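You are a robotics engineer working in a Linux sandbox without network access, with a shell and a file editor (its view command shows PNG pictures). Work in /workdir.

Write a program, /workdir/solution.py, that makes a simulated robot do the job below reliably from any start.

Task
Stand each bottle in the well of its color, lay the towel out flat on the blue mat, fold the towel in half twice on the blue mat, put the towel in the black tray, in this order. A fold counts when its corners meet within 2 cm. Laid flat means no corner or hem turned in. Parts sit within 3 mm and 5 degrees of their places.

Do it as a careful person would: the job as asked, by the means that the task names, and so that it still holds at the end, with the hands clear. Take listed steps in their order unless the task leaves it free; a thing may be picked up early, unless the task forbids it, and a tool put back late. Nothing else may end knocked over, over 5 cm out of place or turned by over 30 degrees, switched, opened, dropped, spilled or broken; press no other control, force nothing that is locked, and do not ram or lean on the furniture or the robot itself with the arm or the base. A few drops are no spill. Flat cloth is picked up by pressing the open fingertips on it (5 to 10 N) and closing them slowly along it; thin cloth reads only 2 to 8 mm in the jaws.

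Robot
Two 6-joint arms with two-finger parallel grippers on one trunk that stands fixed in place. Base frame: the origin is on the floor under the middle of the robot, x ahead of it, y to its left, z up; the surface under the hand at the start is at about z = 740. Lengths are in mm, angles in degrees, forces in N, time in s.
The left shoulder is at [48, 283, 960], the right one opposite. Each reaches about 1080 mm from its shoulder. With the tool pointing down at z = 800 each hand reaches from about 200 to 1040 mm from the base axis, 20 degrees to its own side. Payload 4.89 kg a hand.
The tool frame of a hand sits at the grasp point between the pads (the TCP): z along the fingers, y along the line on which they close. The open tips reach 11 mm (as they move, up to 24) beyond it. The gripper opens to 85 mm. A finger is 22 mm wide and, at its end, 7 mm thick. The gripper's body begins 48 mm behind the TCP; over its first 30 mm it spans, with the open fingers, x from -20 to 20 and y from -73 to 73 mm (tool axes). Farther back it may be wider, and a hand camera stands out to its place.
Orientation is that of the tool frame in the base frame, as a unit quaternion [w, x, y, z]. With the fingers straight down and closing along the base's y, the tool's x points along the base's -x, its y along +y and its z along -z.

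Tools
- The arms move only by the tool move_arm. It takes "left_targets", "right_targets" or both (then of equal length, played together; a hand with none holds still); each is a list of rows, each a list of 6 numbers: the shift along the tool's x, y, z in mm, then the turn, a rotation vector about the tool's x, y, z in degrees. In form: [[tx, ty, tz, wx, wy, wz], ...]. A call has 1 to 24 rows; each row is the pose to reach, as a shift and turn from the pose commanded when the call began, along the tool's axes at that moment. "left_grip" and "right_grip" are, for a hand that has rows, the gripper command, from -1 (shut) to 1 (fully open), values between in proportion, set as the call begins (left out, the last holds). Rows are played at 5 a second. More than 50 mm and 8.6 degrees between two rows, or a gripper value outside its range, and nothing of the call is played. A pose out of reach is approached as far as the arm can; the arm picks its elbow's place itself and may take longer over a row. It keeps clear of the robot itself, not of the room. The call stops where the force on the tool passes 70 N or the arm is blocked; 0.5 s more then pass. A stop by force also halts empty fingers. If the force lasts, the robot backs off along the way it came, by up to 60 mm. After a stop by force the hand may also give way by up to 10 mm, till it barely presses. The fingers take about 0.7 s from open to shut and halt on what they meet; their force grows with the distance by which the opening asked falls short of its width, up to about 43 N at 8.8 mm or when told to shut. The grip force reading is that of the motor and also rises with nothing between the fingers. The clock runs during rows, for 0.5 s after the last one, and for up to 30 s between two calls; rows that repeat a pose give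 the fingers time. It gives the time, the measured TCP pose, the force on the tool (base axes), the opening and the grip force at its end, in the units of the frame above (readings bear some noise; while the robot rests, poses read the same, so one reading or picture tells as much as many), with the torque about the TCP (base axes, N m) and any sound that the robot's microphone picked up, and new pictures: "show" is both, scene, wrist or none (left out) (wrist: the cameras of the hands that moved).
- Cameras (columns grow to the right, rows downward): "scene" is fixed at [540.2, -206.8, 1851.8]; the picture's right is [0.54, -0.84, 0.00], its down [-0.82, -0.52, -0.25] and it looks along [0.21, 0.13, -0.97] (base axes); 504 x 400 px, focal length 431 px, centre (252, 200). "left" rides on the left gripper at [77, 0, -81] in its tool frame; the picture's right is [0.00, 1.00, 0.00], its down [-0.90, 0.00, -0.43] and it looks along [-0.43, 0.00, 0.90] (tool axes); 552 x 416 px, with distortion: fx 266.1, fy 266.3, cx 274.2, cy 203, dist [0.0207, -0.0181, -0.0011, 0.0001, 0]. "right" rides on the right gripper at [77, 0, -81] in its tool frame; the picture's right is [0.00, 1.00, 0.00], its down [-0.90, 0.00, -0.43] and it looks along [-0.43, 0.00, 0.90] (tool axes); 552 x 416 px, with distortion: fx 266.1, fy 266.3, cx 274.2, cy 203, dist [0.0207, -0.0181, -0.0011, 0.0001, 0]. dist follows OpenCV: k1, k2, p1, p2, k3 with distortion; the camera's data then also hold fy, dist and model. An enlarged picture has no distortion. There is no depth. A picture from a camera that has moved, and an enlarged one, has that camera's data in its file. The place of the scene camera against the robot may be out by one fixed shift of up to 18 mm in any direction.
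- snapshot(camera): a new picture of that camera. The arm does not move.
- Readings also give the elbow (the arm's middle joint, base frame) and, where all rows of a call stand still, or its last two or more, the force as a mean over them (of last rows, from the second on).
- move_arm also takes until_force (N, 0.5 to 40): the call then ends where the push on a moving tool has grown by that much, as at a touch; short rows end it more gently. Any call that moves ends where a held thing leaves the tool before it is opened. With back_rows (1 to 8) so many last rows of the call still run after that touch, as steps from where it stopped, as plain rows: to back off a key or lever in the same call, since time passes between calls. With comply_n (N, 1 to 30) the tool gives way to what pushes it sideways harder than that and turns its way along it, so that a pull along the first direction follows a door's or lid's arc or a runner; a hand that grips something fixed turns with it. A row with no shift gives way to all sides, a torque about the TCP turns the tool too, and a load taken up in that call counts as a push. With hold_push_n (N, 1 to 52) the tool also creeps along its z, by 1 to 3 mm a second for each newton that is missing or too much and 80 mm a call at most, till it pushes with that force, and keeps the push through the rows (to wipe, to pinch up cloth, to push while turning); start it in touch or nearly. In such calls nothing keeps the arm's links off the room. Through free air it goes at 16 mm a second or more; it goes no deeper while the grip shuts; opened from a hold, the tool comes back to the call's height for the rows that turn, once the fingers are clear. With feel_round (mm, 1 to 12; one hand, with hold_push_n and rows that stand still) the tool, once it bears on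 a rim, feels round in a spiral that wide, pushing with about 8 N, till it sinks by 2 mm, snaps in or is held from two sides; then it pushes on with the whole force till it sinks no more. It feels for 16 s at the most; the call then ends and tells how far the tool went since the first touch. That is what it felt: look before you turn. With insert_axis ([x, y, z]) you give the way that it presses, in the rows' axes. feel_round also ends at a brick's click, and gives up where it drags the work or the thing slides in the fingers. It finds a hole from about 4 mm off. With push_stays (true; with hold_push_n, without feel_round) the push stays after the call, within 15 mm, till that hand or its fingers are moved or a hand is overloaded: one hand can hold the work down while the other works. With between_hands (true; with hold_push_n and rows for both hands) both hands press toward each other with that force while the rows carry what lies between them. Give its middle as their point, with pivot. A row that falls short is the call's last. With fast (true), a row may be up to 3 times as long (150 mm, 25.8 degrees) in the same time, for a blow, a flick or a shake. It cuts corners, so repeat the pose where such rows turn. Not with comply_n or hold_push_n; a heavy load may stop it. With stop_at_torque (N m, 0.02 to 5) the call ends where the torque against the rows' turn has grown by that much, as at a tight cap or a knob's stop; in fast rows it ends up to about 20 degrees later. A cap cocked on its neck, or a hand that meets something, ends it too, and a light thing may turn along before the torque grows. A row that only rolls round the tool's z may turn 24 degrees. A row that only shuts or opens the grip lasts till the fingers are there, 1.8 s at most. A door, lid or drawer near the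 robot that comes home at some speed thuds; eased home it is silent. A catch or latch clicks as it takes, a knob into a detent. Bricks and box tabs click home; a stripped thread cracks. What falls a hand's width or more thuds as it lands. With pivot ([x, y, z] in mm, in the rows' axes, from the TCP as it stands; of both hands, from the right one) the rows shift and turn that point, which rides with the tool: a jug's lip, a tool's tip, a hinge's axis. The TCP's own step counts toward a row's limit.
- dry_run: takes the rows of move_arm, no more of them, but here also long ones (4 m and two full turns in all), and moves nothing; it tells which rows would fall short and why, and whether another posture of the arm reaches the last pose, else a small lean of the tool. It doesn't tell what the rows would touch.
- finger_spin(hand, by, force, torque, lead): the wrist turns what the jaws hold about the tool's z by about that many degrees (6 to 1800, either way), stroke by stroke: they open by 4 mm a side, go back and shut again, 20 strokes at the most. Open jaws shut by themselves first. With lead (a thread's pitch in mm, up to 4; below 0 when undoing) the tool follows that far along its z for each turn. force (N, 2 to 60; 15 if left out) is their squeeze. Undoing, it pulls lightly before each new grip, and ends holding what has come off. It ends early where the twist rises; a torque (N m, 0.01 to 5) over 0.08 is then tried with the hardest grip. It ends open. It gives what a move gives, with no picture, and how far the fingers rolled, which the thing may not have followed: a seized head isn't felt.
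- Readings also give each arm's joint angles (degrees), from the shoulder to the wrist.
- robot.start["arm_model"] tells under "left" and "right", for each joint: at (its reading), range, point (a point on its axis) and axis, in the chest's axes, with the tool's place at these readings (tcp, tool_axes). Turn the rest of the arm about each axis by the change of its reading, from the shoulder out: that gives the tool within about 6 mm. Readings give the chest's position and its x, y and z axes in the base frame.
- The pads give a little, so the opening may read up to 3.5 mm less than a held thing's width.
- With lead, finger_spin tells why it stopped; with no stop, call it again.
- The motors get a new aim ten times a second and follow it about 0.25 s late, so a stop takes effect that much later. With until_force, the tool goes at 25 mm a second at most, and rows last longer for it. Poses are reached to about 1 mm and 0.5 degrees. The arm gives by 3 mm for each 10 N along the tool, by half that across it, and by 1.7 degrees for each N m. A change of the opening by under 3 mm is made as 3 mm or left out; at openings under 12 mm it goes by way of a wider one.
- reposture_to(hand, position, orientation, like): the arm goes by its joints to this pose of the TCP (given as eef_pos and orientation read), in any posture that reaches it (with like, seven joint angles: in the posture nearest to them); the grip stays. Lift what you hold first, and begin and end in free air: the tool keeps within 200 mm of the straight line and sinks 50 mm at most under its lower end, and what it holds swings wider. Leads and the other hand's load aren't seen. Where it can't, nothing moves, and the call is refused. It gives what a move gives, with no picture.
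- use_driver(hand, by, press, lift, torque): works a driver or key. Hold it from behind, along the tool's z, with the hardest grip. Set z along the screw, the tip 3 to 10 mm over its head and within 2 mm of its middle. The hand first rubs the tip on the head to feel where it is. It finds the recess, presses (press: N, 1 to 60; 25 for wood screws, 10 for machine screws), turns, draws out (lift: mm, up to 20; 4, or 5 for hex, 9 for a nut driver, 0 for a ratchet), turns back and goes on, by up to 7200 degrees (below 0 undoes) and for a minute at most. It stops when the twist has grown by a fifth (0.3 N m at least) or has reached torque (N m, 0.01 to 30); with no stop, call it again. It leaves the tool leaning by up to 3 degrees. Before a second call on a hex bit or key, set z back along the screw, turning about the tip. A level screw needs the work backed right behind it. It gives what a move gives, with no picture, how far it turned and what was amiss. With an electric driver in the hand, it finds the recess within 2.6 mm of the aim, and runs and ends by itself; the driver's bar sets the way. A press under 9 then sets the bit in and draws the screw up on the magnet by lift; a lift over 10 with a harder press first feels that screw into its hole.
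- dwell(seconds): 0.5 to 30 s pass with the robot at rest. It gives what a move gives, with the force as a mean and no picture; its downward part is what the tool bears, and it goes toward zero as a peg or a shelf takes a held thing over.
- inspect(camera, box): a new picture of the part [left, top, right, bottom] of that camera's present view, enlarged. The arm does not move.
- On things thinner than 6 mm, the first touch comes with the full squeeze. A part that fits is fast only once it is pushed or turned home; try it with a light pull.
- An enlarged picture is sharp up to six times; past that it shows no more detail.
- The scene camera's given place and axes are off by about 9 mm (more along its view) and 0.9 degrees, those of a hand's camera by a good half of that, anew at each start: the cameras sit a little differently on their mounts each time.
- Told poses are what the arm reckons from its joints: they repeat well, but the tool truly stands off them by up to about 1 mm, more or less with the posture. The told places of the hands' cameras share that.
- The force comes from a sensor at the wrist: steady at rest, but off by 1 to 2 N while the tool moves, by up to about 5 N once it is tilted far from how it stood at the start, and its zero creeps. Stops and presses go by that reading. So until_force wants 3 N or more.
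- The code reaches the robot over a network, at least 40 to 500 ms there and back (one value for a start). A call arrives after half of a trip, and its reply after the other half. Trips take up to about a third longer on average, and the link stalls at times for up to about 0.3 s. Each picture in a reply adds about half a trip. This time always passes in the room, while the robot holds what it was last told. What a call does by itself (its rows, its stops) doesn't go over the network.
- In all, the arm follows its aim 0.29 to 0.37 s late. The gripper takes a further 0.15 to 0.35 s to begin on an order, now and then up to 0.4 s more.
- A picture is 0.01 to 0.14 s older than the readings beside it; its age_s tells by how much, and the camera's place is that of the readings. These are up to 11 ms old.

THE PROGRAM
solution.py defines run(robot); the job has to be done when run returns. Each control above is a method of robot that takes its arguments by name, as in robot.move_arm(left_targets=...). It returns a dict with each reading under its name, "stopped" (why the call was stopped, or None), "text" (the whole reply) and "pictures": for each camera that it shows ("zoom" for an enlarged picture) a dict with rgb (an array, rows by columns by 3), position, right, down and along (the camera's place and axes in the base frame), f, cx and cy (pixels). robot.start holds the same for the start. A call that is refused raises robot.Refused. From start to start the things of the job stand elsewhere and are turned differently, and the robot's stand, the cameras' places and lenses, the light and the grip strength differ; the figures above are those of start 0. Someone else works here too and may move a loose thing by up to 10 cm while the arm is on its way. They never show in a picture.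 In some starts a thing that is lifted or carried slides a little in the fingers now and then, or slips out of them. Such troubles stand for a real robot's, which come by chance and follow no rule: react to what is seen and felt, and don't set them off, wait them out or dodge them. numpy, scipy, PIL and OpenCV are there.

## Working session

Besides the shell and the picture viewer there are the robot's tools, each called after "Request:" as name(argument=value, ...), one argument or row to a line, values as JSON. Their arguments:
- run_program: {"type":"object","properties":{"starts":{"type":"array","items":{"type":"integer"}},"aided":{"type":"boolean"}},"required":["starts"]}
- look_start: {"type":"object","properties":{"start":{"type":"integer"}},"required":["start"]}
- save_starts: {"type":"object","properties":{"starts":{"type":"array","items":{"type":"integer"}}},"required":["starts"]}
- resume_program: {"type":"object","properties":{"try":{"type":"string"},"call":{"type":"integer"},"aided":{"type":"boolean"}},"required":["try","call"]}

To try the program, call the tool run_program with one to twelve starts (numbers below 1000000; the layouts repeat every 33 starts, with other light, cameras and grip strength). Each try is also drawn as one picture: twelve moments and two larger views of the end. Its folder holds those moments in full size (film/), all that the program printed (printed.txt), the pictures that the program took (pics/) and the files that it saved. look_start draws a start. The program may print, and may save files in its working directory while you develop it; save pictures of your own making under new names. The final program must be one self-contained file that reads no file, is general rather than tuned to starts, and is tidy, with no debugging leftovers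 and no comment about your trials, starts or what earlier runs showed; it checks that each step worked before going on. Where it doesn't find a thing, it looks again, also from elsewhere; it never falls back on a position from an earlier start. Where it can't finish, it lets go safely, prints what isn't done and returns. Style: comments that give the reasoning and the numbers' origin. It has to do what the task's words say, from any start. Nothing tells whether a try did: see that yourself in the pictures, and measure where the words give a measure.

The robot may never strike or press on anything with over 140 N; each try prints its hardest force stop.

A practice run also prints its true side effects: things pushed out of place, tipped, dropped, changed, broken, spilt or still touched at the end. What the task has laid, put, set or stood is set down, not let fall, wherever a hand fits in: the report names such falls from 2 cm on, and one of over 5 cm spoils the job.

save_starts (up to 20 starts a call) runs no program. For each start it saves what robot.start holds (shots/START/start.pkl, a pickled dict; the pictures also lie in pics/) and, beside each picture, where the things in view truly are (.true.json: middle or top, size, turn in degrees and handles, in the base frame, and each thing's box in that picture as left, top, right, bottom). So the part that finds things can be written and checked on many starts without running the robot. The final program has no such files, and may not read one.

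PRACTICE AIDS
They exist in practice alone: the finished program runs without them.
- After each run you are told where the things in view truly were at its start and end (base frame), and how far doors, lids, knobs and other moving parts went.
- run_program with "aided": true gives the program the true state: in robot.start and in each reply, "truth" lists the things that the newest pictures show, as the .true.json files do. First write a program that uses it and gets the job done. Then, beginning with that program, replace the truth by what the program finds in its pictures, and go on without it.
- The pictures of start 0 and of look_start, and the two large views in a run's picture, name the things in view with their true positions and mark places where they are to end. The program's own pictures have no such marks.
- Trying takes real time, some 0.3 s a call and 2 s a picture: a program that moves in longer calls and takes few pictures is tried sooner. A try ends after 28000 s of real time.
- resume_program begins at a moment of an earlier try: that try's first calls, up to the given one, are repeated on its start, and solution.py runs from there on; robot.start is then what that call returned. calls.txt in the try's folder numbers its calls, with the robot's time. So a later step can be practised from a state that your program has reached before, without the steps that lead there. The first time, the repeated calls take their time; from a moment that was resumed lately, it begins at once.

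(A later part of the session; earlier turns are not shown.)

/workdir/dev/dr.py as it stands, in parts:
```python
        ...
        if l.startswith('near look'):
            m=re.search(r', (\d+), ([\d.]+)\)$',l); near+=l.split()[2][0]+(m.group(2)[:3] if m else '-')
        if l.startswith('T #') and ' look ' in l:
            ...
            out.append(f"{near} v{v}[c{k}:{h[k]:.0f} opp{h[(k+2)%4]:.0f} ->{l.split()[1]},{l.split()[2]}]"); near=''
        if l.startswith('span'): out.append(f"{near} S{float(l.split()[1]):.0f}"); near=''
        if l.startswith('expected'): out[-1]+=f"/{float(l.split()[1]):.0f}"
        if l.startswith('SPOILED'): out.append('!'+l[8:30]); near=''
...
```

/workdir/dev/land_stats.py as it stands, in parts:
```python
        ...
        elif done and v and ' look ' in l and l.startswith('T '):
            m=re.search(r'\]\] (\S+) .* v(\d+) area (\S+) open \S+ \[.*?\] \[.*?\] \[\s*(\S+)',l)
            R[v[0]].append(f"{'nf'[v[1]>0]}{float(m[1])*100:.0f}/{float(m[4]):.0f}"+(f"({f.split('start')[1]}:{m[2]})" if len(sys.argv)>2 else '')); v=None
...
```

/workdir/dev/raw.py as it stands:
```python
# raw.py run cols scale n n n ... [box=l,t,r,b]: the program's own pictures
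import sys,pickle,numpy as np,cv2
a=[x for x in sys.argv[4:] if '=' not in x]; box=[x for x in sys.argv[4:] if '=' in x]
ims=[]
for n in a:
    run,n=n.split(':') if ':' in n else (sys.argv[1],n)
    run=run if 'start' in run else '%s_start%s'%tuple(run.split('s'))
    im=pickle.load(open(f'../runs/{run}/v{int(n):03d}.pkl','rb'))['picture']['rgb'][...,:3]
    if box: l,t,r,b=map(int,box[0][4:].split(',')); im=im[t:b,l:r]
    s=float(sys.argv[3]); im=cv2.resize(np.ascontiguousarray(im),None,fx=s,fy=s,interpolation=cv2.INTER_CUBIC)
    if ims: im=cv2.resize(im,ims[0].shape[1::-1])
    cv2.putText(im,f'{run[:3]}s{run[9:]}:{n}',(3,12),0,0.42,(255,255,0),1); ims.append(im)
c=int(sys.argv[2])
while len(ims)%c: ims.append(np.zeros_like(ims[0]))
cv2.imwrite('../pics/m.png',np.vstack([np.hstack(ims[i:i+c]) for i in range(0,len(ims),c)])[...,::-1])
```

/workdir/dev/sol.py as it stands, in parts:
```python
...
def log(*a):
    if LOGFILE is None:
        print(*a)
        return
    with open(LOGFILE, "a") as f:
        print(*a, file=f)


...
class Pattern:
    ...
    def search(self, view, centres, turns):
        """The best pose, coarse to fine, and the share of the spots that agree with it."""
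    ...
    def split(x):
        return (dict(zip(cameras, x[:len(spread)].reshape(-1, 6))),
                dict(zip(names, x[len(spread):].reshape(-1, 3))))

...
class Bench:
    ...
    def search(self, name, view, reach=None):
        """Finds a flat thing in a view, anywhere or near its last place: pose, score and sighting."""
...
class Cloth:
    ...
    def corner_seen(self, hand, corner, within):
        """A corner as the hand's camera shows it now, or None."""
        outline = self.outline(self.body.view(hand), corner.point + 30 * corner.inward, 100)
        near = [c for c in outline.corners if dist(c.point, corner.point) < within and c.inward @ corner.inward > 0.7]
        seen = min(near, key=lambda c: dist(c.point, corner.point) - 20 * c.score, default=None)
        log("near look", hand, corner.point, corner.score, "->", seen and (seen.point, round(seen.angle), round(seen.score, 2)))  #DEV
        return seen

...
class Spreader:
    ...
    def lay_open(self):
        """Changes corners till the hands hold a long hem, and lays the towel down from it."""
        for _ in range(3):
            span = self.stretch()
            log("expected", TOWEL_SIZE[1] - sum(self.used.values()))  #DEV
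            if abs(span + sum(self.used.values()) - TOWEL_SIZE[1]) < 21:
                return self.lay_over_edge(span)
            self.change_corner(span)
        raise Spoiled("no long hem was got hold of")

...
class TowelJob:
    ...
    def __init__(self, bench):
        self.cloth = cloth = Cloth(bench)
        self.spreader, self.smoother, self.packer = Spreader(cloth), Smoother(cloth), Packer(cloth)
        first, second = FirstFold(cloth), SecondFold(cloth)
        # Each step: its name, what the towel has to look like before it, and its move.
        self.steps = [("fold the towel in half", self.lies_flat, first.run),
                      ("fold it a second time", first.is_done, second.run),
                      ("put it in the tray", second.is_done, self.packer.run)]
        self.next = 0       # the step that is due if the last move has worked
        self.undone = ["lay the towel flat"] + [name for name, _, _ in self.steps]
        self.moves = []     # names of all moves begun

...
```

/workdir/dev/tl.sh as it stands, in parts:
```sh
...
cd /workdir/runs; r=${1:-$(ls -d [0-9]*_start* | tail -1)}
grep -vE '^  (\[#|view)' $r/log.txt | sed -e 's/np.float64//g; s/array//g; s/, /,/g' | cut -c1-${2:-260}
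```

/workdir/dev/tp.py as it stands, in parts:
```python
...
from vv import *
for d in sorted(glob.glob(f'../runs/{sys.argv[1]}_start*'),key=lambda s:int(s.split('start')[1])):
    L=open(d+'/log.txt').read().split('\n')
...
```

View /workdir/runs/090_start30/film.png

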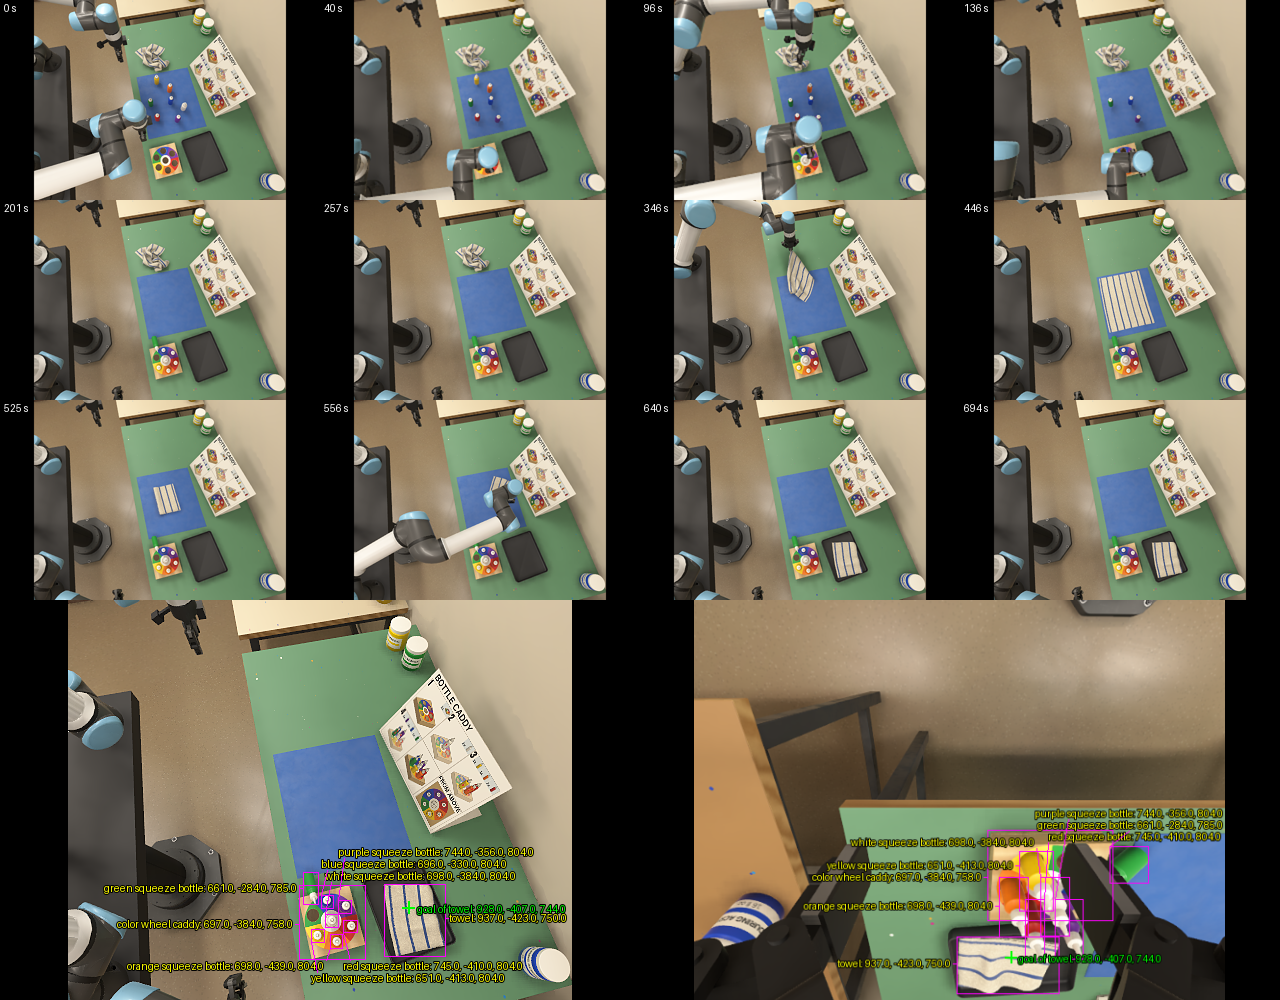

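```bash
cd /workdir/dev; grep -n -A22 "== bottle green 1$" ../runs/090_start30/log.txt | head -34 | cut -c1-230 | sed 's/np.float64//g; s/array//g'; cat parts/30_bottle_vision.py
```

```text
166:== bottle green 1
167-plan ('right', np.int64(20), np.int64(0), 'well')
168-  [#66 188.2s/219] R[684.7 -17.2 894.6] e[0.2 0.2 0.6] F[0.  0.  1.3] w52.0 {'right_grip': 0.22} 
169-  view 38 right
170-seen Bottle(color=9, foot=([684.6, -18.2, 742. ]), axis=([0., 0., 1.])) 0.9999999999999999 
171-  [#67 190.3s/220] R[684.8 -18.  813.8] e[ 0.2  0.2 -0.2] F[0.7 0.3 0.9] w52.0  
172-  [#68 191.6s/221] R[684.8 -18.  814. ] e[0.  0.  0.2] F[0.7 0.4 1.4] w33.2 {'right_grip': -0.69} 
173-  [#69 194.5s/225] R[ 650.3 -337.8  970.7] e[ 1.9 19.7 86.7] F[0.3 0.6 0.3] w13.2  ['heard: thud', 'stopped in row 12 (right hand): the held thing left the tool; the commanded pose is now th']
174-  [#70 197.8s/229] R[ 746.  -384.5 1010. ] e[-0.3 -0.3  0. ] F[-0.3  0.1  0.6] w85.2 {'right_grip': 1.0} 
175-  view 39 right
176-caddy [ 696.8 -383.8  -88.7] 184 0.9833333333333333 
177-stands white 1.0
178-stands yellow 1.0
179-stands orange 1.0
180-stands red 1.0
181-stands purple 1.0
182-stands blue 1.0
183-stands green 0.0
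184-  [#71 200.9s/232] R[ 470.  -518.9  999.3] e[ 0.   1.1 -0.7] F[1.1 0.6 0.7] w85.2  
185-  view 40 scene
186-  view 41 scene
187-  [#73 204.8s/239] L[ 704.7  225.1 1060.7] e[-0.3 -0.2  0.7] F[-0.5 -0.3 -0.6] w85.2 R[ 796.8 -217.2 1059.8] e[ 1.8 -2.5 -0.2] F[0.7 0.  0.7] w85.2 {'left_grip': 1.0, 'right_grip': 1.0} 
188-  view 42 left
--
501:== bottle green 1
502-plan None
503-  [#218 579.4s/1100] R[ 747.3 -385.5 1009.3] e[ 0.4 -1.8 -0.7] F[0.5 0.2 0.6] w85.2 {'right_grip': 1.0} 
504-  view 118 right
505-caddy [ 696.7 -383.7  -88.8] 183 0.9833333333333333 
506-stands white 1.0
507-stands yellow 1.0
508-stands orange 1.0
509-stands red 1.0
510-stands purple 1.0
# ---------------------------------------------------------------- finding bottles

# A bottle's radius at heights above its bottom, measured in pictures: body, shoulder, cap, nozzle.
BOTTLE_RADIUS, BOTTLE_HEIGHT = 17.0, 112.0
BOTTLE_PROFILE = ((0, 68, 80, 92, 95, 112), (17, 17, 11, 11, 5, 2.5))


class Bottle(NamedTuple):
    color: int
    foot: np.ndarray    # middle of its bottom
    axis: np.ndarray

    @property
    def upright(self):
        return self.axis[2] > 0.9

    def point(self, height):
        return self.foot + self.axis * height

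    def distance(self, points):
        """Roughly how far points are outside the bottle."""
        height = (points - self.foot) @ self.axis
        inside = np.clip(height, 0, BOTTLE_HEIGHT)
        radial = np.linalg.norm(points - self.point(height[..., None]), axis=-1) - np.interp(inside, *BOTTLE_PROFILE)
        return np.where(height == inside, radial, np.hypot(np.maximum(radial, 0), height - inside))


def facing(view, feet, axes):
    """Unit vectors across the bottles: toward the camera, and sideways."""
    toward = view.position - feet
    toward = unit(toward - axes * (toward * axes).sum(-1, keepdims=True))
    return toward, np.cross(axes, toward)


def bottle_scores(view, color, feet, axes, sunk=False):
    """How well a bottle at each place explains the picture, from 0 to 1. Of one that is `sunk`
    in a well only the top counts, as the rest is hidden and its own color lies all round it."""
    toward, side = facing(view, feet, axes)

    def labels(spots):      # height, radius, angle from the side that faces the camera
        h, r, (c, s) = spots[:, 0:1], spots[:, 1:2], polar(spots[:, 2]).T[..., None]
        return view.label_at(feet[:, None] + h * axes[:, None] + r * (c * toward[:, None] + s * side[:, None]))

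    cap = labels(np.r_[grid([87], [10], [-40, 0, 40]), grid([93, 104], [0], [0])]) == WHITE
    if sunk:    # blurred with the cap, the narrow blue shoulder looks as pale as the mat
        shoulder = labels(grid([70], [15], around(80, 40)))
        return ((shoulder == color) | (shoulder == MAT) & (color == BLUE)).mean(1) * cap.mean(1)
    body = labels(np.r_[grid([8, 25, 42, 60], [16], [-40, 0, 40]), grid([71], [15], [-45, 0, 45])]) == color
    beside = labels(np.r_[grid([10, 35, 60], [24], [-90, 90]), grid([-9], [21], [-25, 25])]) != color
    beside_cap = labels(grid([108], [15], [-90, 90])) != WHITE
    return body.mean(1) * (0.4 + 0.6 * cap.mean(1)) * (0.3 + 0.6 * beside.mean(1) + 0.1 * beside_cap.mean(1))


def stands_there(view, bottle):
    feet = bottle.foot + at_height(grid(*[around(3, 1.5)] * 2), 0.0)
    score = bottle_scores(view, bottle.color, feet, np.broadcast_to(UP, feet.shape), sunk=True).max()
    log("stands", COLOR_NAMES[bottle.color], round(score, 2))  #DEV
    return score > 0.5


def bottle_edges(view, bottle):
    """Outline of a bottle for this camera: points, outward normals, tangents and classes inside."""
    toward, side = facing(view, bottle.foot, bottle.axis)
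    offset = view.position - bottle.foot
    graze = np.degrees(np.arccos(min(BOTTLE_RADIUS / max(offset @ toward, 1), 1)))
    flanks = grid(np.arange(6, 64, 4), [BOTTLE_RADIUS], [-graze, graze])
    bottom = grid([0.5], [16.3], np.arange(-60, 61, 8))
    collar = grid([80.5], [11], np.arange(-60, 61, 12))
    crown = grid([92], [11], [105, 115, 125, 135, -105, -115, -125, -135])
    spots = np.r_[flanks, bottom, collar, crown]
    c, s = polar(spots[:, 2]).T[..., None]
    radial = c * toward + s * side
    points = bottle.point(spots[:, 0:1]) + spots[:, 1:2] * radial
    tangents = np.cross(bottle.axis, radial)
    tangents[:len(flanks)] = bottle.axis
    # The normals are set square to the line of sight, so that a millimetre is one on the picture too.
    normals = unit(np.cross(tangents, points - view.position))
    normals *= np.sign((normals * radial).sum(1, keepdims=True))
    inner = np.repeat([bottle.color, WHITE], [len(flanks) + len(bottom), len(collar) + len(crown)])
    return points, normals, inner


def fit_bottle(view, bottle):
    """Shifts and turns the bottle on the table till its outline fits. Returns it with the share
    of the outline that was found."""
    size = view.pixel_size(bottle.point(50))
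    for reach in np.maximum([7, 5, 3.5, 3], 4 * size):
        points, normals, inner = bottle_edges(view, bottle)
        offsets, clear, _ = view.find_edges(points, normals, inner, reach)
        if clear.sum() < 10:
            return bottle, 0.0
        pivot = bottle.point(34)
        effect = np.c_[normals[:, :2], cross((points - pivot)[:, :2], normals[:, :2]) * np.radians(1)][clear]
        step = least_squares(lambda x: np.r_[effect @ x - offsets[clear], 0.1 * x], np.zeros(3),
                             loss="soft_l1", f_scale=size / 2).x
        turn = rotation(UP * step[2])
        bottle = Bottle(bottle.color, pivot + turn @ (bottle.foot - pivot) + at_height(step, 0.0), turn @ bottle.axis)
    return bottle, float((clear & (np.abs(offsets) < 1.5)).mean())


def find_bottle(view, color, places, lying=False):
    """The bottle of this color, standing or lying at one of these points of the surface, and its score."""
    if lying:
        middles = places + UP * BOTTLE_RADIUS
        middles = middles[view.label_at(middles) == color]
        middles = middles[::len(middles) // 600 + 1]
        directions = at_height(polar(np.arange(0, 360, 10)), 0.0)
        axes = np.tile(directions, (len(middles), 1))
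        feet = np.repeat(middles, len(directions), axis=0) - axes * 34
    else:
        feet = places[np.isin(view.label_at(places + UP * 20), (color, WHITE))]
        axes = np.broadcast_to(UP, feet.shape)
    if not len(feet):
        return None, 0.0
    scores = bottle_scores(view, color, feet, axes)
    best = scores.argmax()
    bottle, outline = fit_bottle(view, Bottle(color, feet[best], axes[best]))
    score = max(scores[best], bottle_scores(view, color, bottle.foot[None], bottle.axis[None])[0])
    return bottle, score * min(1.0, 0.6 + outline)
```

```bash
cd /workdir/dev; for d in ../runs/0[5-9]*_start*; do [ -f $d/log.txt ] && grep -q "bottles done" $d/log.txt && { n=$(sed -n '1,/bottles done/p' $d/log.txt | grep -c "^== bottle "); echo -n "$(basename $d | sed s/_start/s/):$n "; }; done; echo; for d in ../runs/0[5-9]*_start*; do [ -f $d/log.txt ] && grep -H -B1 -E "left the tool|thud" $d/log.txt | grep -E "^\S+[:-]  \[#" | sed -E 's/.*runs\/([0-9]+)_start([0-9]+).log.txt./\1s\2/; s/ e\[[^]]*\] F\[[^]]*\]//g; s/; the commanded.*//; s/stopped in //' | cut -c1-190; done | tail -44
```

```text
082s0:8 082s1:7 082s11:8 082s13:7 082s15:10 082s16:9 082s18:9 082s2:8 082s4:8 082s6:7 082s7:9 082s8:15 089s10:8 089s12:9 089s14:10 089s17:9 089s19:8 089s3:9 089s33:8 089s40:12 089s41:9 089s49:10 089s5:8 089s9:8 090s20:7 090s21:11 090s22:8 090s23:7 090s24:8 090s25:7 090s26:8 090s27:7 090s28:8 090s29:7 090s30:19 090s31:8 
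089s14  [#64 205.9s/264] R[ 921.6 -143.3  814.3] w33.3 {'right_grip': -0.69} 
089s14  [#65 207.7s/267] R[ 919.3 -148.1  968.6] w13.1  ['row 5 (right hand): the held thing left the tool
089s14  [#84 271.0s/347] R[852.5  34.2 813.9] w33.3 {'right_grip': -0.69} 
089s14  [#85 272.9s/351] R[852.5  34.1 960.9] w13.1  ['row 4 (right hand): the held thing left the tool
089s14  [#284 833.5s/1828] L[ 745.1 -215.3  769.9] w11.2 T[32.3 -3.5 -2.7] lev-0.19 {'hold_push_n': 8.0, 'left_grip': -0.72} 
089s14  [#285 835.2s/1834] L[ 745.1 -215.2  770.2] w0.0 T[19.3 -9.2  2.1] lev-0.19 {'hold_push_n': 8.0, 'left_grip': -1.0} ['row 1 (left hand): the held thing left the tool
089s14  [#342 996.4s/2262] L[ 834.9 -117.6  769.1] w2.9 T[14.6 14.   2.1] lev0.50 {'hold_push_n': 8.0, 'left_grip': -1.0} 
089s14  [#343 1000.5s/2277] L[ 807.8  -26.3 1052.4] w0.6  ['row 16 (left hand): the held thing left the tool
089s40  [#27 79.5s/126] R[881.5  90.5 814.3] w33.1 {'right_grip': -0.69} 
089s40  [#28 81.1s/129] R[845.5  58.1 968.2] w13.2  ['row 5 (right hand): the held thing left the tool
089s40  [#47 139.1s/199] L[791.7 218.8 814.1] w33.1 {'left_grip': -0.69} 
089s40  [#48 141.4s/202] L[710.  139.2 939. ] w13.2  ['heard: thud', 'row 8 (left hand): the held thing left the tool
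089s40  [#88 248.9s/340] R[ 896.2 -121.9  813.7] w33.1 {'right_grip': -0.69} 
089s40  [#89 251.0s/344] R[ 820.5 -163.   970.7] w13.2  ['heard: thud', 'row 6 (right hand): the held thing left the tool
089s41  [#25 87.8s/121] R[741.  -10.9 814.4] w33.2 {'right_grip': -0.69} 
089s41  [#26 89.8s/125] R[738.2 -31.3 969.8] w13.2  ['row 5 (right hand): the held thing left the tool
089s41  [#51 165.1s/215] R[ 858.5 -102.   814.1] w33.2 {'right_grip': -0.69} 
089s41  [#52 167.0s/217] R[ 849.2 -112.2  968.8] w13.2  ['row 5 (right hand): the held thing left the tool
089s49  [#9 41.9s/65] R[ 997.4 -110.8  814. ] w32.8 {'right_grip': -0.69} 
089s49  [#10 45.2s/70] R[ 866.3 -115.3  850.1] w21.2  ['row 13 (right hand): the held thing left the tool
089s49  [#43 127.6s/170] R[ 865.3 -115.8  813.8] w33.2 {'right_grip': -0.69} 
089s49  [#44 129.3s/173] R[ 861.5 -127.2  968.6] w12.8  ['row 5 (right hand): the held thing left the tool
089s49  [#120 329.8s/514] L[854.3 116.2 765.5] w37.6 T[39.7  7.   2.7] lev-1.23 {'hold_push_n': 8.0, 'left_grip': -0.15} 
089s49  [#121 331.4s/518] L[854.6 116.1 766.8] w24.5 T[ 8.8  3.5 -0.1] lev-1.59 {'hold_push_n': 8.0, 'left_grip': -0.44} ['row 1 (left hand): the held thing left the tool
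089s9  [#26 87.6s/132] R[ 720.4 -184.8  814.1] w33.1 {'right_grip': -0.69} 
089s9  [#27 89.7s/136] R[ 720.9 -219.   970.3] w13.3  ['heard: thud', 'row 6 (right hand): the held thing left the tool
090s21  [#43 142.6s/157] R[831.1 -38.6 815. ] w33.1 {'right_grip': -0.69} 
090s21  [#44 145.0s/161] R[817.8 -85.6 969.5] w13.3  ['row 6 (right hand): the held thing left the tool
090s26  [#34 99.6s/122] R[ 921.9 -258.   813.9] w33.3 {'right_grip': -0.69} 
090s26  [#35 101.0s/125] R[ 907.6 -262.   950.9] w12.9  ['row 4 (right hand): the held thing left the tool
090s27  [#190 559.5s/1093] R[731.5  77.1 768.9] w26.5 T[-14.   -6.2  -1. ] lev-9.85 {'hold_push_n': 5.0} 
090s27  [#191 561.6s/1101] R[736.5  76.2 768.5] w17.9 T[-5.   5.3  1.1] lev-9.77 {'hold_push_n': 5.0, 'right_grip': -0.59} ['row 2 (right hand): the held thing left the tool
090s28  [#60 200.6s/241] R[ 854.5 -228.1  813.9] w32.9 {'right_grip': -0.69} 
090s28  [#61 202.8s/245] R[ 852.1 -229.7  968.4] w13.3  ['row 5 (right hand): the held thing left the tool
090s28  [#336 1019.2s/2743] R[791.  -59.  766.8] w1.9 T[  7.9 -11.6   3. ] lev0.26 {'hold_push_n': 8.0, 'right_grip': -1.0} 
090s28  [#337 1020.8s/2751] L[768.7 359.7 856.2] w2.8 R[791.1 -59.  831.8] w0.9  ['row 3 (right hand): the held thing left the tool
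090s30  [#26 79.7s/92] R[830.4  55.7 813.8] w33.2 {'right_grip': -0.69} 
090s30  [#27 81.5s/95] R[824.9  36.5 970.2] w13.2  ['row 5 (right hand): the held thing left the tool
090s30  [#68 191.6s/221] R[684.8 -18.  814. ] w33.2 {'right_grip': -0.69} 
090s30  [#69 194.5s/225] R[ 650.3 -337.8  970.7] w13.2  ['heard: thud', 'row 12 (right hand): the held thing left the tool
090s31  [#17 61.8s/72] R[833.1 -92.7 813.9] w33.1 {'right_grip': -0.69} 
090s31  [#18 64.0s/75] R[ 815.3 -152.8  970. ] w13.2  ['heard: thud', 'row 6 (right hand): the held thing left the tool
090s31  [#136 380.6s/671] R[ 797.2 -129.7  768.2] w5.5 T[ 2.7  1.4 -1. ] lev0.26 {'hold_push_n': 8.0, 'right_grip': -1.0} 
090s31  [#137 382.0s/676] L[666.4 204.5 873. ] w2.4 R[ 796.6 -129.6  853.5] w0.0  ['row 4 (right hand): the held thing left the tool
```

```bash
cd /workdir/dev; cat > su.py <<'E'
# su.py RUN [starts]: un-aided summary
import sys,re,glob
for d in sorted(glob.glob(f'../runs/{sys.argv[1]}_start*'),key=lambda s:int(s.split('start')[1])):
    s=d.split('start')[1]
    if sys.argv[2:] and s not in sys.argv[2:]: continue
    out=[]; near=''; t=0
    for l in open(d+'/log.txt'):
        m=re.match(r'  \[#\d+ [\d.]+s/(\d+)',l)
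        if m: t=int(m.group(1))
        if l.startswith('== step'): out.append('\n   '+{'fold the':'F1','fold it':'F2','put it':'TRAY'}.get(' '.join(l.split()[2:4]),l.split()[2])+' '+l.split()[-1])
        if l.startswith('near look'):
            m=re.search(r', (\d+), ([\d.]+)\)$',l); out.append(l.split()[2][0]+(m.group(2)[:3] if m else '-'))
        if l.startswith('T #') and ' look ' in l:
            m=re.search(r' v(\d+) area (\S+)',l); out.append(f'(v{m.group(1)} {float(m.group(2)):.2f})')
        if l.startswith('drawn'): out.append(f"D{l.split()[1]},{l.split()[2]}")
        if l.startswith('span'): out.append(f"S{float(l.split()[1]):.0f}")
        if l.startswith('expected'): out[-1]+=f"/{float(l.split()[1]):.0f}"
        if l.startswith('shade'): out.append('shade%.2f'%float(l.split()[1]))
        if l.startswith('SPOILED'): out.append('!'+l[8:].strip().replace('stopped in ','')[:42]+'!')
    txt=' '.join(out)
    if not sys.argv[2:]: txt=re.sub(r'\n +','|',re.sub(r' #\d+| \(v[^)]*\)| [lr][-\d.]+',"",txt))
    print(f's{s} {t}s',txt)
E
python3 su.py 090; python3 su.py 090 21 28
```

```text
s20 1498s (v36 0.26) |open D291,0.83 D384,0.94 D382,0.17 D431,1.0 S427/342 S366/368 |draw |F1 |F2 shade0.96 |TRAY
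s21 3431s (v49 0.25) |open D379,1.0 D420,0.72 S424/368 S347/368 |draw |F1 |F2 !the towel has been moved! |F2 !the towel has been moved! |F2 !the towel has been moved! |open D429,0.21 S438/342 S321/316 !the towel does not lie open! |open D353,0.44 D387,1.0 D408,0.56 D415,1.0 S448/368 S353/368 |draw |F1 |F2 !the towel has been moved! |F2 !the towel has been moved! |F2 !the towel has been moved! |open D438,0.11 S445/342 S329/342 |draw |turn |lay S369/368 |draw
s22 1794s (v38 0.27) |open D350,0.09 D416,0.28 D439,1.0 S443/342 S348/342 |draw |open D414,0.31 D415,1.0 S452/342 S347/342 |draw |F1 |F2 shade0.95 |TRAY
s23 1106s (v36 0.28) |open D423,1.0 S446/368 S361/368 |draw |F1 |F2 shade1.01 |TRAY
s24 1121s (v38 0.29) |open D399,0.37 D440,1.0 S460/342 S353/342 |draw |turn |F1 |F2 shade0.96 |TRAY
s25 1112s (v36 0.27) |open D391,1.0 D441,1.0 S464/368 S369/368 |draw |F1 |F2 shade0.99 |TRAY
s26 1854s (v44 0.30) |open D436,1.0 S432/368 S317/368 S412/368 !no long hem was got hold of! |open D398,0.94 D381,0.14 D394,0.03 D426,1.0 S429/342 S346/342 |draw |F1 |F2 shade0.99 |TRAY
s27 1288s (v39 0.29) |open D356,0.49 D424,1.0 S455/368 S373/368 |draw |F1 |F2 shade0.96 |TRAY
s28 3449s (v44 0.30) |open D432,0.48 S440/342 S358/368 !the towel does not lie open! |open D418,0.89 S410/368 S369/368 !the towel does not lie open! |open D402,1.0 S400/342 S347/342 !the towel does not lie open! |open D452,0.0 S467/342 S364/368 !the towel does not lie open! |open D386,0.39 D434,1.0 !the fingers closed on nothing! |open D444,1.0 !row 3 (right hand): the held thing left th! |open D423,1.0 S415/342 !no free corner shows! |open D432,0.72 S450/368
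s29 2281s (v36 0.28) |open D402,0.72 S431/368 S315/368 !no free corner shows! |open D433,0.94 S485/368 S382/368 !the towel slipped from the fingers! |open D342,1.0 D413,0.05 D450,1.0 S455/342 S341/342 |draw |lay S328/368 !no free corner shows! |lay S372/368 |draw |F1 |F2 shade1.01 |TRAY
s30 1229s (v89 0.31) |open D427,1.0 S449/368 S365/368 |draw |F1 |F2 shade0.96 |TRAY
s31 1256s (v44 0.35) |open D418,0.18 D440,0.89 S460/342 !row 4 (right hand): the held thing left th! |lay S362/368 |draw |F1 |F2 shade1.00 |TRAY
s21 3431s (v49 0.25) 
   open #107 l0.2 (v52 0.42) D379,1.0 l1.0 (v55 0.38) D420,0.72 r0.7 S424/368 (v58 0.48) l1.0 S347/368 (v61 0.63) (v63 0.63) 
   draw #168 (v67 1.00) 
   F1 #179 (v71 0.47) 
   F2 #196 !the towel has been moved! (v75 0.47) 
   F2 #200 !the towel has been moved! (v78 0.47) 
   F2 #205 !the towel has been moved! (v82 0.47) 
   open #209 l1.0 (v85 0.45) D429,0.21 r0.0 S438/342 (v88 0.44) l0.2 S321/316 (v91 0.42) !the towel does not lie open! (v93 0.43) 
   open #259 l0.9 (v96 0.34) D353,0.44 l0.3 (v99 0.41) D387,1.0 l1.0 (v102 0.30) D408,0.56 l0.7 (v105 0.33) D415,1.0 r1.0 S448/368 (v108 0.45) r1.0 S353/368 (v111 0.67) (v113 0.66) 
   draw #351 (v117 0.99) 
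   F1 #360 (v121 0.46) 
   F2 #378 !the towel has been moved! (v125 0.47) 
   F2 #383 !the towel has been moved! (v129 0.47) 
   F2 #387 !the towel has been moved! (v132 0.46) 
   open #391 l1.0 (v135 0.32) D438,0.11 r0.0 S445/342 (v138 0.43) l1.0 S329/342 (v141 0.66) (v143 0.66) 
   draw #436 (v147 0.98) 
   turn #445 r0.8 (v151 0.98) 
   lay #457 l1.0 r0.7 S369/368 (v155 0.71) (v157 0.70) 
   draw #475
s28 3449s (v44 0.30) 
   open #80 l1.0 (v47 0.39) D432,0.48 r0.0 S440/342 (v50 0.40) r1.0 S358/368 (v53 0.17) !the towel does not lie open! (v55 0.27) 
   open #129 l1.0 (v58 0.35) D418,0.89 r0.8 S410/368 (v61 0.35) r1.0 S369/368 (v64 0.37) !the towel does not lie open! (v66 0.48) 
   open #179 l0.1 (v69 0.43) D402,1.0 r1.0 S400/342 (v72 0.29) r1.0 S347/342 (v75 0.08) !the towel does not lie open! (v77 0.28) 
   open #228 l1.0 (v80 0.39) D452,0.0 r0.0 S467/342 (v83 0.32) r1.0 S364/368 (v86 0.13) !the towel does not lie open! (v88 0.23) 
   open #276 l0.4 (v91 0.44) D386,0.39 l1.0 (v94 0.54) D434,1.0 r1.0 !the fingers closed on nothing! (v97 0.54) 
   open #316 l1.0 (v100 0.37) D444,1.0 r1.0 !row 3 (right hand): the held thing left th! (v103 0.36) 
   open #343 l0.3 (v106 0.57) D423,1.0 r1.0 S415/342 (v109 0.44) !no free corner shows! (v111 0.54) 
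   open #373 l1.0 (v114 0.35) D432,0.72 r0.9 S450/368
```

```bash
cd /workdir/dev; grep -E "^confirm|^ys" ../runs/090_start21/log.txt | cut -c1-200| sed 's/np.float64//g'; python3 raw.py x 4 0.8 090s21:71 090s21:72 090s21:73 090s21:122 090s28:53 090s28:64 090s28:75 090s28:86
```

```text
ys {'left': (78.49991323876323), 'right': (-82.5)} far {'left': (863.5), 'right': (864.4999987884722)} skew -1.1037772258503864
confirm [1.9 1. ]
confirm [199.2   1.1]
ys {'left': (78.49927755939987), 'right': (-82.5)} far {'left': (863.5), 'right': (864.499942088702)} skew -1.0445125247201474
confirm [22.1  0.8]
ys {'left': (78.49994351402594), 'right': (-82.5)} far {'left': (863.5), 'right': (864.4999771643381)} skew -1.0554643045843122
confirm [1.3 1. ]
confirm [199.2   1.6]
ys {'left': (81.5), 'right': (-78.06728353541708)} far {'left': (862.8103779438254), 'right': (861.5)} skew -4.394116017967548
confirm [2.2 8. ]
confirm [inf inf]
ys {'left': (81.5), 'right': (-78.20365489057448)} far {'left': (863.0863586625039), 'right': (861.5)} skew -4.3701214109014686
confirm [8.1 8.4]
confirm [203.5   1.6]
ys {'left': (81.5), 'right': (-78.49813805553097)} far {'left': (863.0952044028415), 'right': (861.5)} skew -4.321605745694576
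confirm [28.6  8. ]
```

View /workdir/pics/m.png

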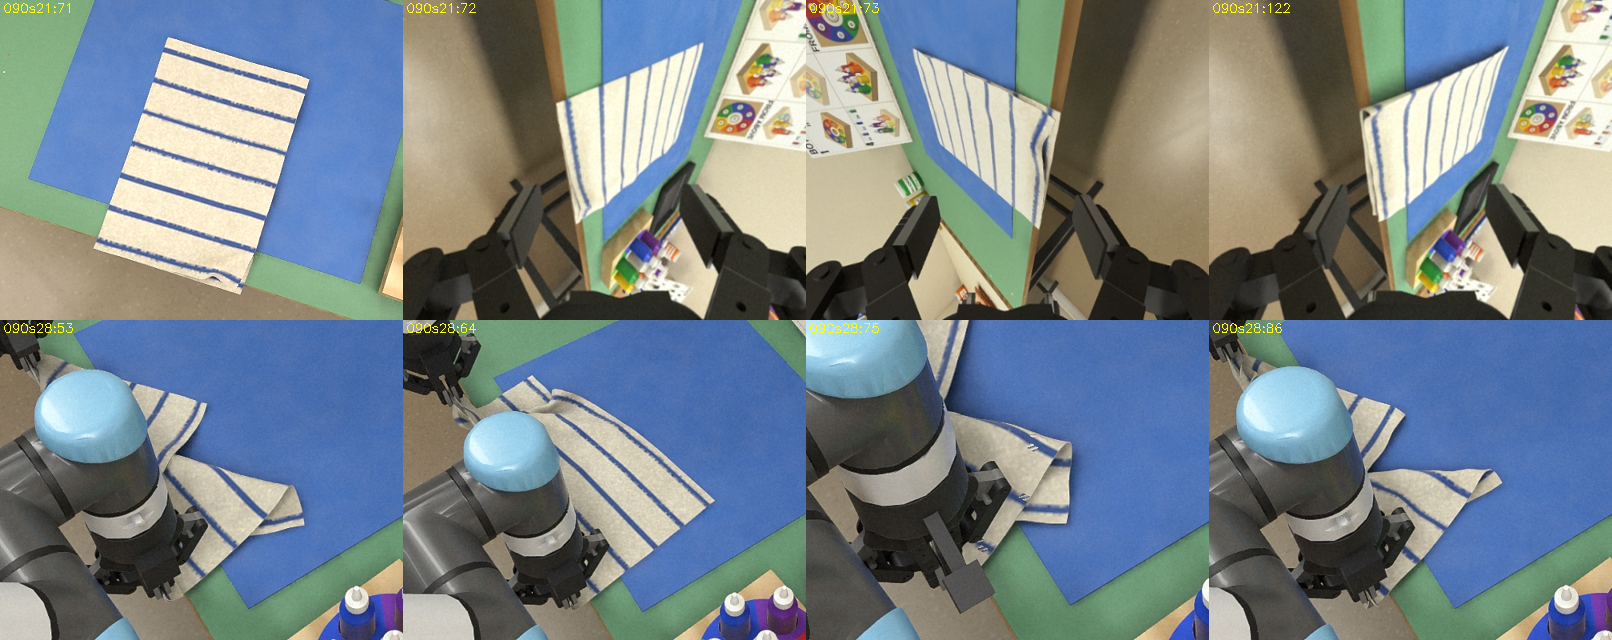

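```bash
cd /workdir/dev; grep -E "^choices" ../runs/090_start28/log.txt ../runs/090_start21/log.txt ../runs/090_start26/log.txt  ../runs/090_start29/log.txt| cut -d/ -f3- | cut -c1-200| sed 's/np.float64//g; s/array//g'; python3 raw.py x 4 0.8 090s28:50 090s28:61 090s28:72 090s28:83 090s28:109 090s21:88 090s21:91 090s28:111; sed -n 60,175p parts/10_vision.py
```

```text
090_start28/log.txt:choices [((0.99), 'right', ([831.5, -63.5])), ((0.81), 'left', ([848.5, 110.3]))]
090_start28/log.txt:choices [((0.82), 'right', ([ 816.6, -103.8])), ((-0.0), 'left', ([790.5, 206.8]))]
090_start28/log.txt:choices [((0.64), 'right', ([776.2, -87.9]))]
090_start28/log.txt:choices [((0.35), 'right', ([809. , -34.5]))]
090_start28/log.txt:choices []
090_start21/log.txt:choices [((1.11), 'right', ([845.7, -22.5])), ((1.91), 'left', ([851.5, 152.8]))]
090_start21/log.txt:choices [((1.04), 'right', ([827.9, -33.6])), ((1.37), 'left', ([849.8, 148.1]))]
090_start21/log.txt:choices [((1.98), 'right', ([825.2, -18.9])), ((1.05), 'left', ([846.1, 174.9]))]
090_start21/log.txt:choices [((0.65), 'right', ([858.9,   7.4])), ((1.65), 'left', ([827.1, 127.8]))]
090_start26/log.txt:choices [((1.4), 'right', ([ 781.1, -117.3])), ((1.49), 'right', ([826.6, -64.9])), ((0.29), 'left', ([841.5,  34.6]))]
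090_start26/log.txt:choices [((1.39), 'left', ([897.2, 136.8]))]
090_start26/log.txt:choices [((1.11), 'right', ([ 836.5, -109.2])), ((0.94), 'left', ([825.5,  56.4]))]
090_start26/log.txt:choices [((1.25), 'right', ([831.9, -80.2])), ((0.34), 'left', ([807.5,  21.2]))]
090_start29/log.txt:choices [((1.54), 'right', ([829.3,  28. ])), ((0.47), 'left', ([839.5, 126.7]))]
090_start29/log.txt:choices []
090_start29/log.txt:choices [((1.8), 'left', ([846.1, 160.5]))]
090_start29/log.txt:choices [((1.99), 'right', ([842.9,  -6.9])), ((0.52), 'left', ([790.6, 144. ]))]
090_start29/log.txt:choices []

def rotation(rotvec_degrees):
    return Rotation.from_rotvec(rotvec_degrees, degrees=True).as_matrix()


def rotvec(matrix):
    return Rotation.from_matrix(matrix).as_rotvec(degrees=True)


def grid(*axes):
    """All combinations of the given values, one to a row."""
    return np.stack(np.meshgrid(*axes, indexing="ij"), -1).reshape(-1, len(axes))


def around(reach, step):
    n = int(round(reach / step))
    return np.arange(-n, n + 1) * float(step)


# ---------------------------------------------------------------- pictures

UNSEEN, OTHER, TABLE, MAT, DARK, WHITE, RED, ORANGE, YELLOW, GREEN, BLUE, PURPLE = range(12)
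COLOR_NAMES = {WHITE: "white", YELLOW: "yellow", ORANGE: "orange", RED: "red",
               PURPLE: "purple", BLUE: "blue", GREEN: "green"}

# Hue (degrees), saturation and value of each class, measured in pictures that were
# balanced so that the green table reads TABLE_RGB. Later rows overrule earlier ones.
TABLE_RGB = np.array([96.0, 132.0, 96.0])
COLOR_RANGES = [
    (WHITE, (0, 360), (0.00, 0.24), (0.38, 9)),
    (TABLE, (88, 165), (0.17, 0.47), (0.20, 9)),
    (MAT, (195, 240), (0.32, 0.66), (0.20, 9)),
    (RED, (340, 360), (0.52, 1), (0.22, 9)),
    (RED, (0, 11), (0.52, 1), (0.22, 9)),
    (ORANGE, (11, 37), (0.62, 1), (0.38, 9)),
    (YELLOW, (39, 78), (0.55, 1), (0.33, 9)),
    (ORANGE, (11, 42), (0.50, 1), (0.66, 9)),     # overexposed
    (YELLOW, (48, 85), (0.44, 1), (0.66, 9)),     # overexposed
    (GREEN, (95, 165), (0.47, 1), (0.18, 9)),
    (BLUE, (212, 248), (0.66, 1), (0.20, 9)),
    (PURPLE, (252, 305), (0.40, 1), (0.18, 9)),
    (DARK, (0, 360), (0.00, 0.40), (0.00, 0.30)),
    (DARK, (0, 360), (0.00, 1), (0.00, 0.16)),
]


def disc(diameter):
    n = 2 * int(diameter / 2) + 1
    return cv2.getStructuringElement(cv2.MORPH_ELLIPSE, (n, n))


class View:
    """A picture and its camera. `fix` is the measured error of the camera's mount: a shift
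    (mm) and a turn (degrees) in the camera's own axes."""

    def __init__(self, camera, picture, fix, last_gain=None):
        self.camera = camera
        self.told_position = np.array(picture["position"], float)
        told = np.array([picture["right"], picture["down"], picture["along"]], float).T
        self.told_axes = Rotation.from_matrix(told).as_matrix()
        self.focal = np.array([picture["f"], picture.get("fy", picture["f"])], float)
        self.centre = np.array([picture["cx"], picture["cy"]], float) - 0.5
        self.lens = np.array(picture.get("dist", np.zeros(5)), float)
        self.set_fix(fix)
        rgb = np.ascontiguousarray(picture["rgb"][..., :3], np.uint8)
        self.gain = self._balance(rgb, last_gain)
        self.rgb = (rgb * self.gain).astype(np.float32)
        self.burnt = (rgb[..., 0] > 248) & (rgb.min(-1) > 150)      # too bright to tell its color
        self.hsv = cv2.cvtColor(cv2.GaussianBlur(self.rgb, (0, 0), 0.8) / 255, cv2.COLOR_RGB2HSV)
        self.labels = np.full(rgb.shape[:2], OTHER, np.uint8)
        for label, *ranges in COLOR_RANGES:
            low, high = np.array(ranges, float).T
            self.labels[cv2.inRange(self.hsv, low, high) > 0] = label
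        # The gloss along the blue bottle's back has the color of the mat.
        between = cv2.morphologyEx((self.labels == BLUE).astype(np.uint8), cv2.MORPH_CLOSE, disc(19))
        self.labels[(between > 0) & (self.labels == MAT)] = BLUE

    @staticmethod
    def _balance(rgb, last_gain):
        """Gains that undo the light and the camera's cast; the last ones if too little table shows."""
        green = cv2.inRange(cv2.cvtColor(rgb, cv2.COLOR_RGB2HSV), (38, 40, 40), (88, 120, 255)) > 0
        if green.mean() > 0.1:
            return TABLE_RGB / np.median(rgb[green], 0)
        return np.ones(3) if last_gain is None else last_gain

    def set_fix(self, fix):
        self.position = self.told_position + self.told_axes @ fix[:3]
        self.axes = self.told_axes @ rotation(fix[3:])

    def project(self, points):
        d = (np.asarray(points, float) - self.position) @ self.axes
        n = np.clip(d[..., :2] / np.maximum(d[..., 2:], 1e-3), -1.8, 1.8)
        if self.lens.any():
            k1, k2, p1, p2, k3 = self.lens
            x, y = n[..., 0], n[..., 1]
            r2 = np.minimum(x * x + y * y, 2.2)     # the polynomial only holds within the picture
            radial = 1 + r2 * (k1 + r2 * (k2 + r2 * k3))
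            n = np.stack([x * radial + 2 * p1 * x * y + p2 * (r2 + 2 * x * x),
                          y * radial + p1 * (r2 + 2 * y * y) + 2 * p2 * x * y], -1)
        return n * self.focal + self.centre

    def own_rays(self, points):
        """Directions to the points in the camera's axes: what the pixels say, whatever the fix."""
        return (np.asarray(points, float) - self.position) @ self.axes

    def on_plane(self, own_rays, z):
        rays = own_rays @ self.axes.T
        return self.position + rays * ((z - self.position[2]) / rays[..., 2])[..., None]

    def _look_up(self, image, points, outside):
        u, v = np.moveaxis(np.rint(self.project(points)).astype(int), -1, 0)
        rows, columns = image.shape
        inside = (u >= 0) & (u < columns) & (v >= 0) & (v < rows)
        return np.where(inside, image[v.clip(0, rows - 1), u.clip(0, columns - 1)], outside)

    def label_at(self, points):
```

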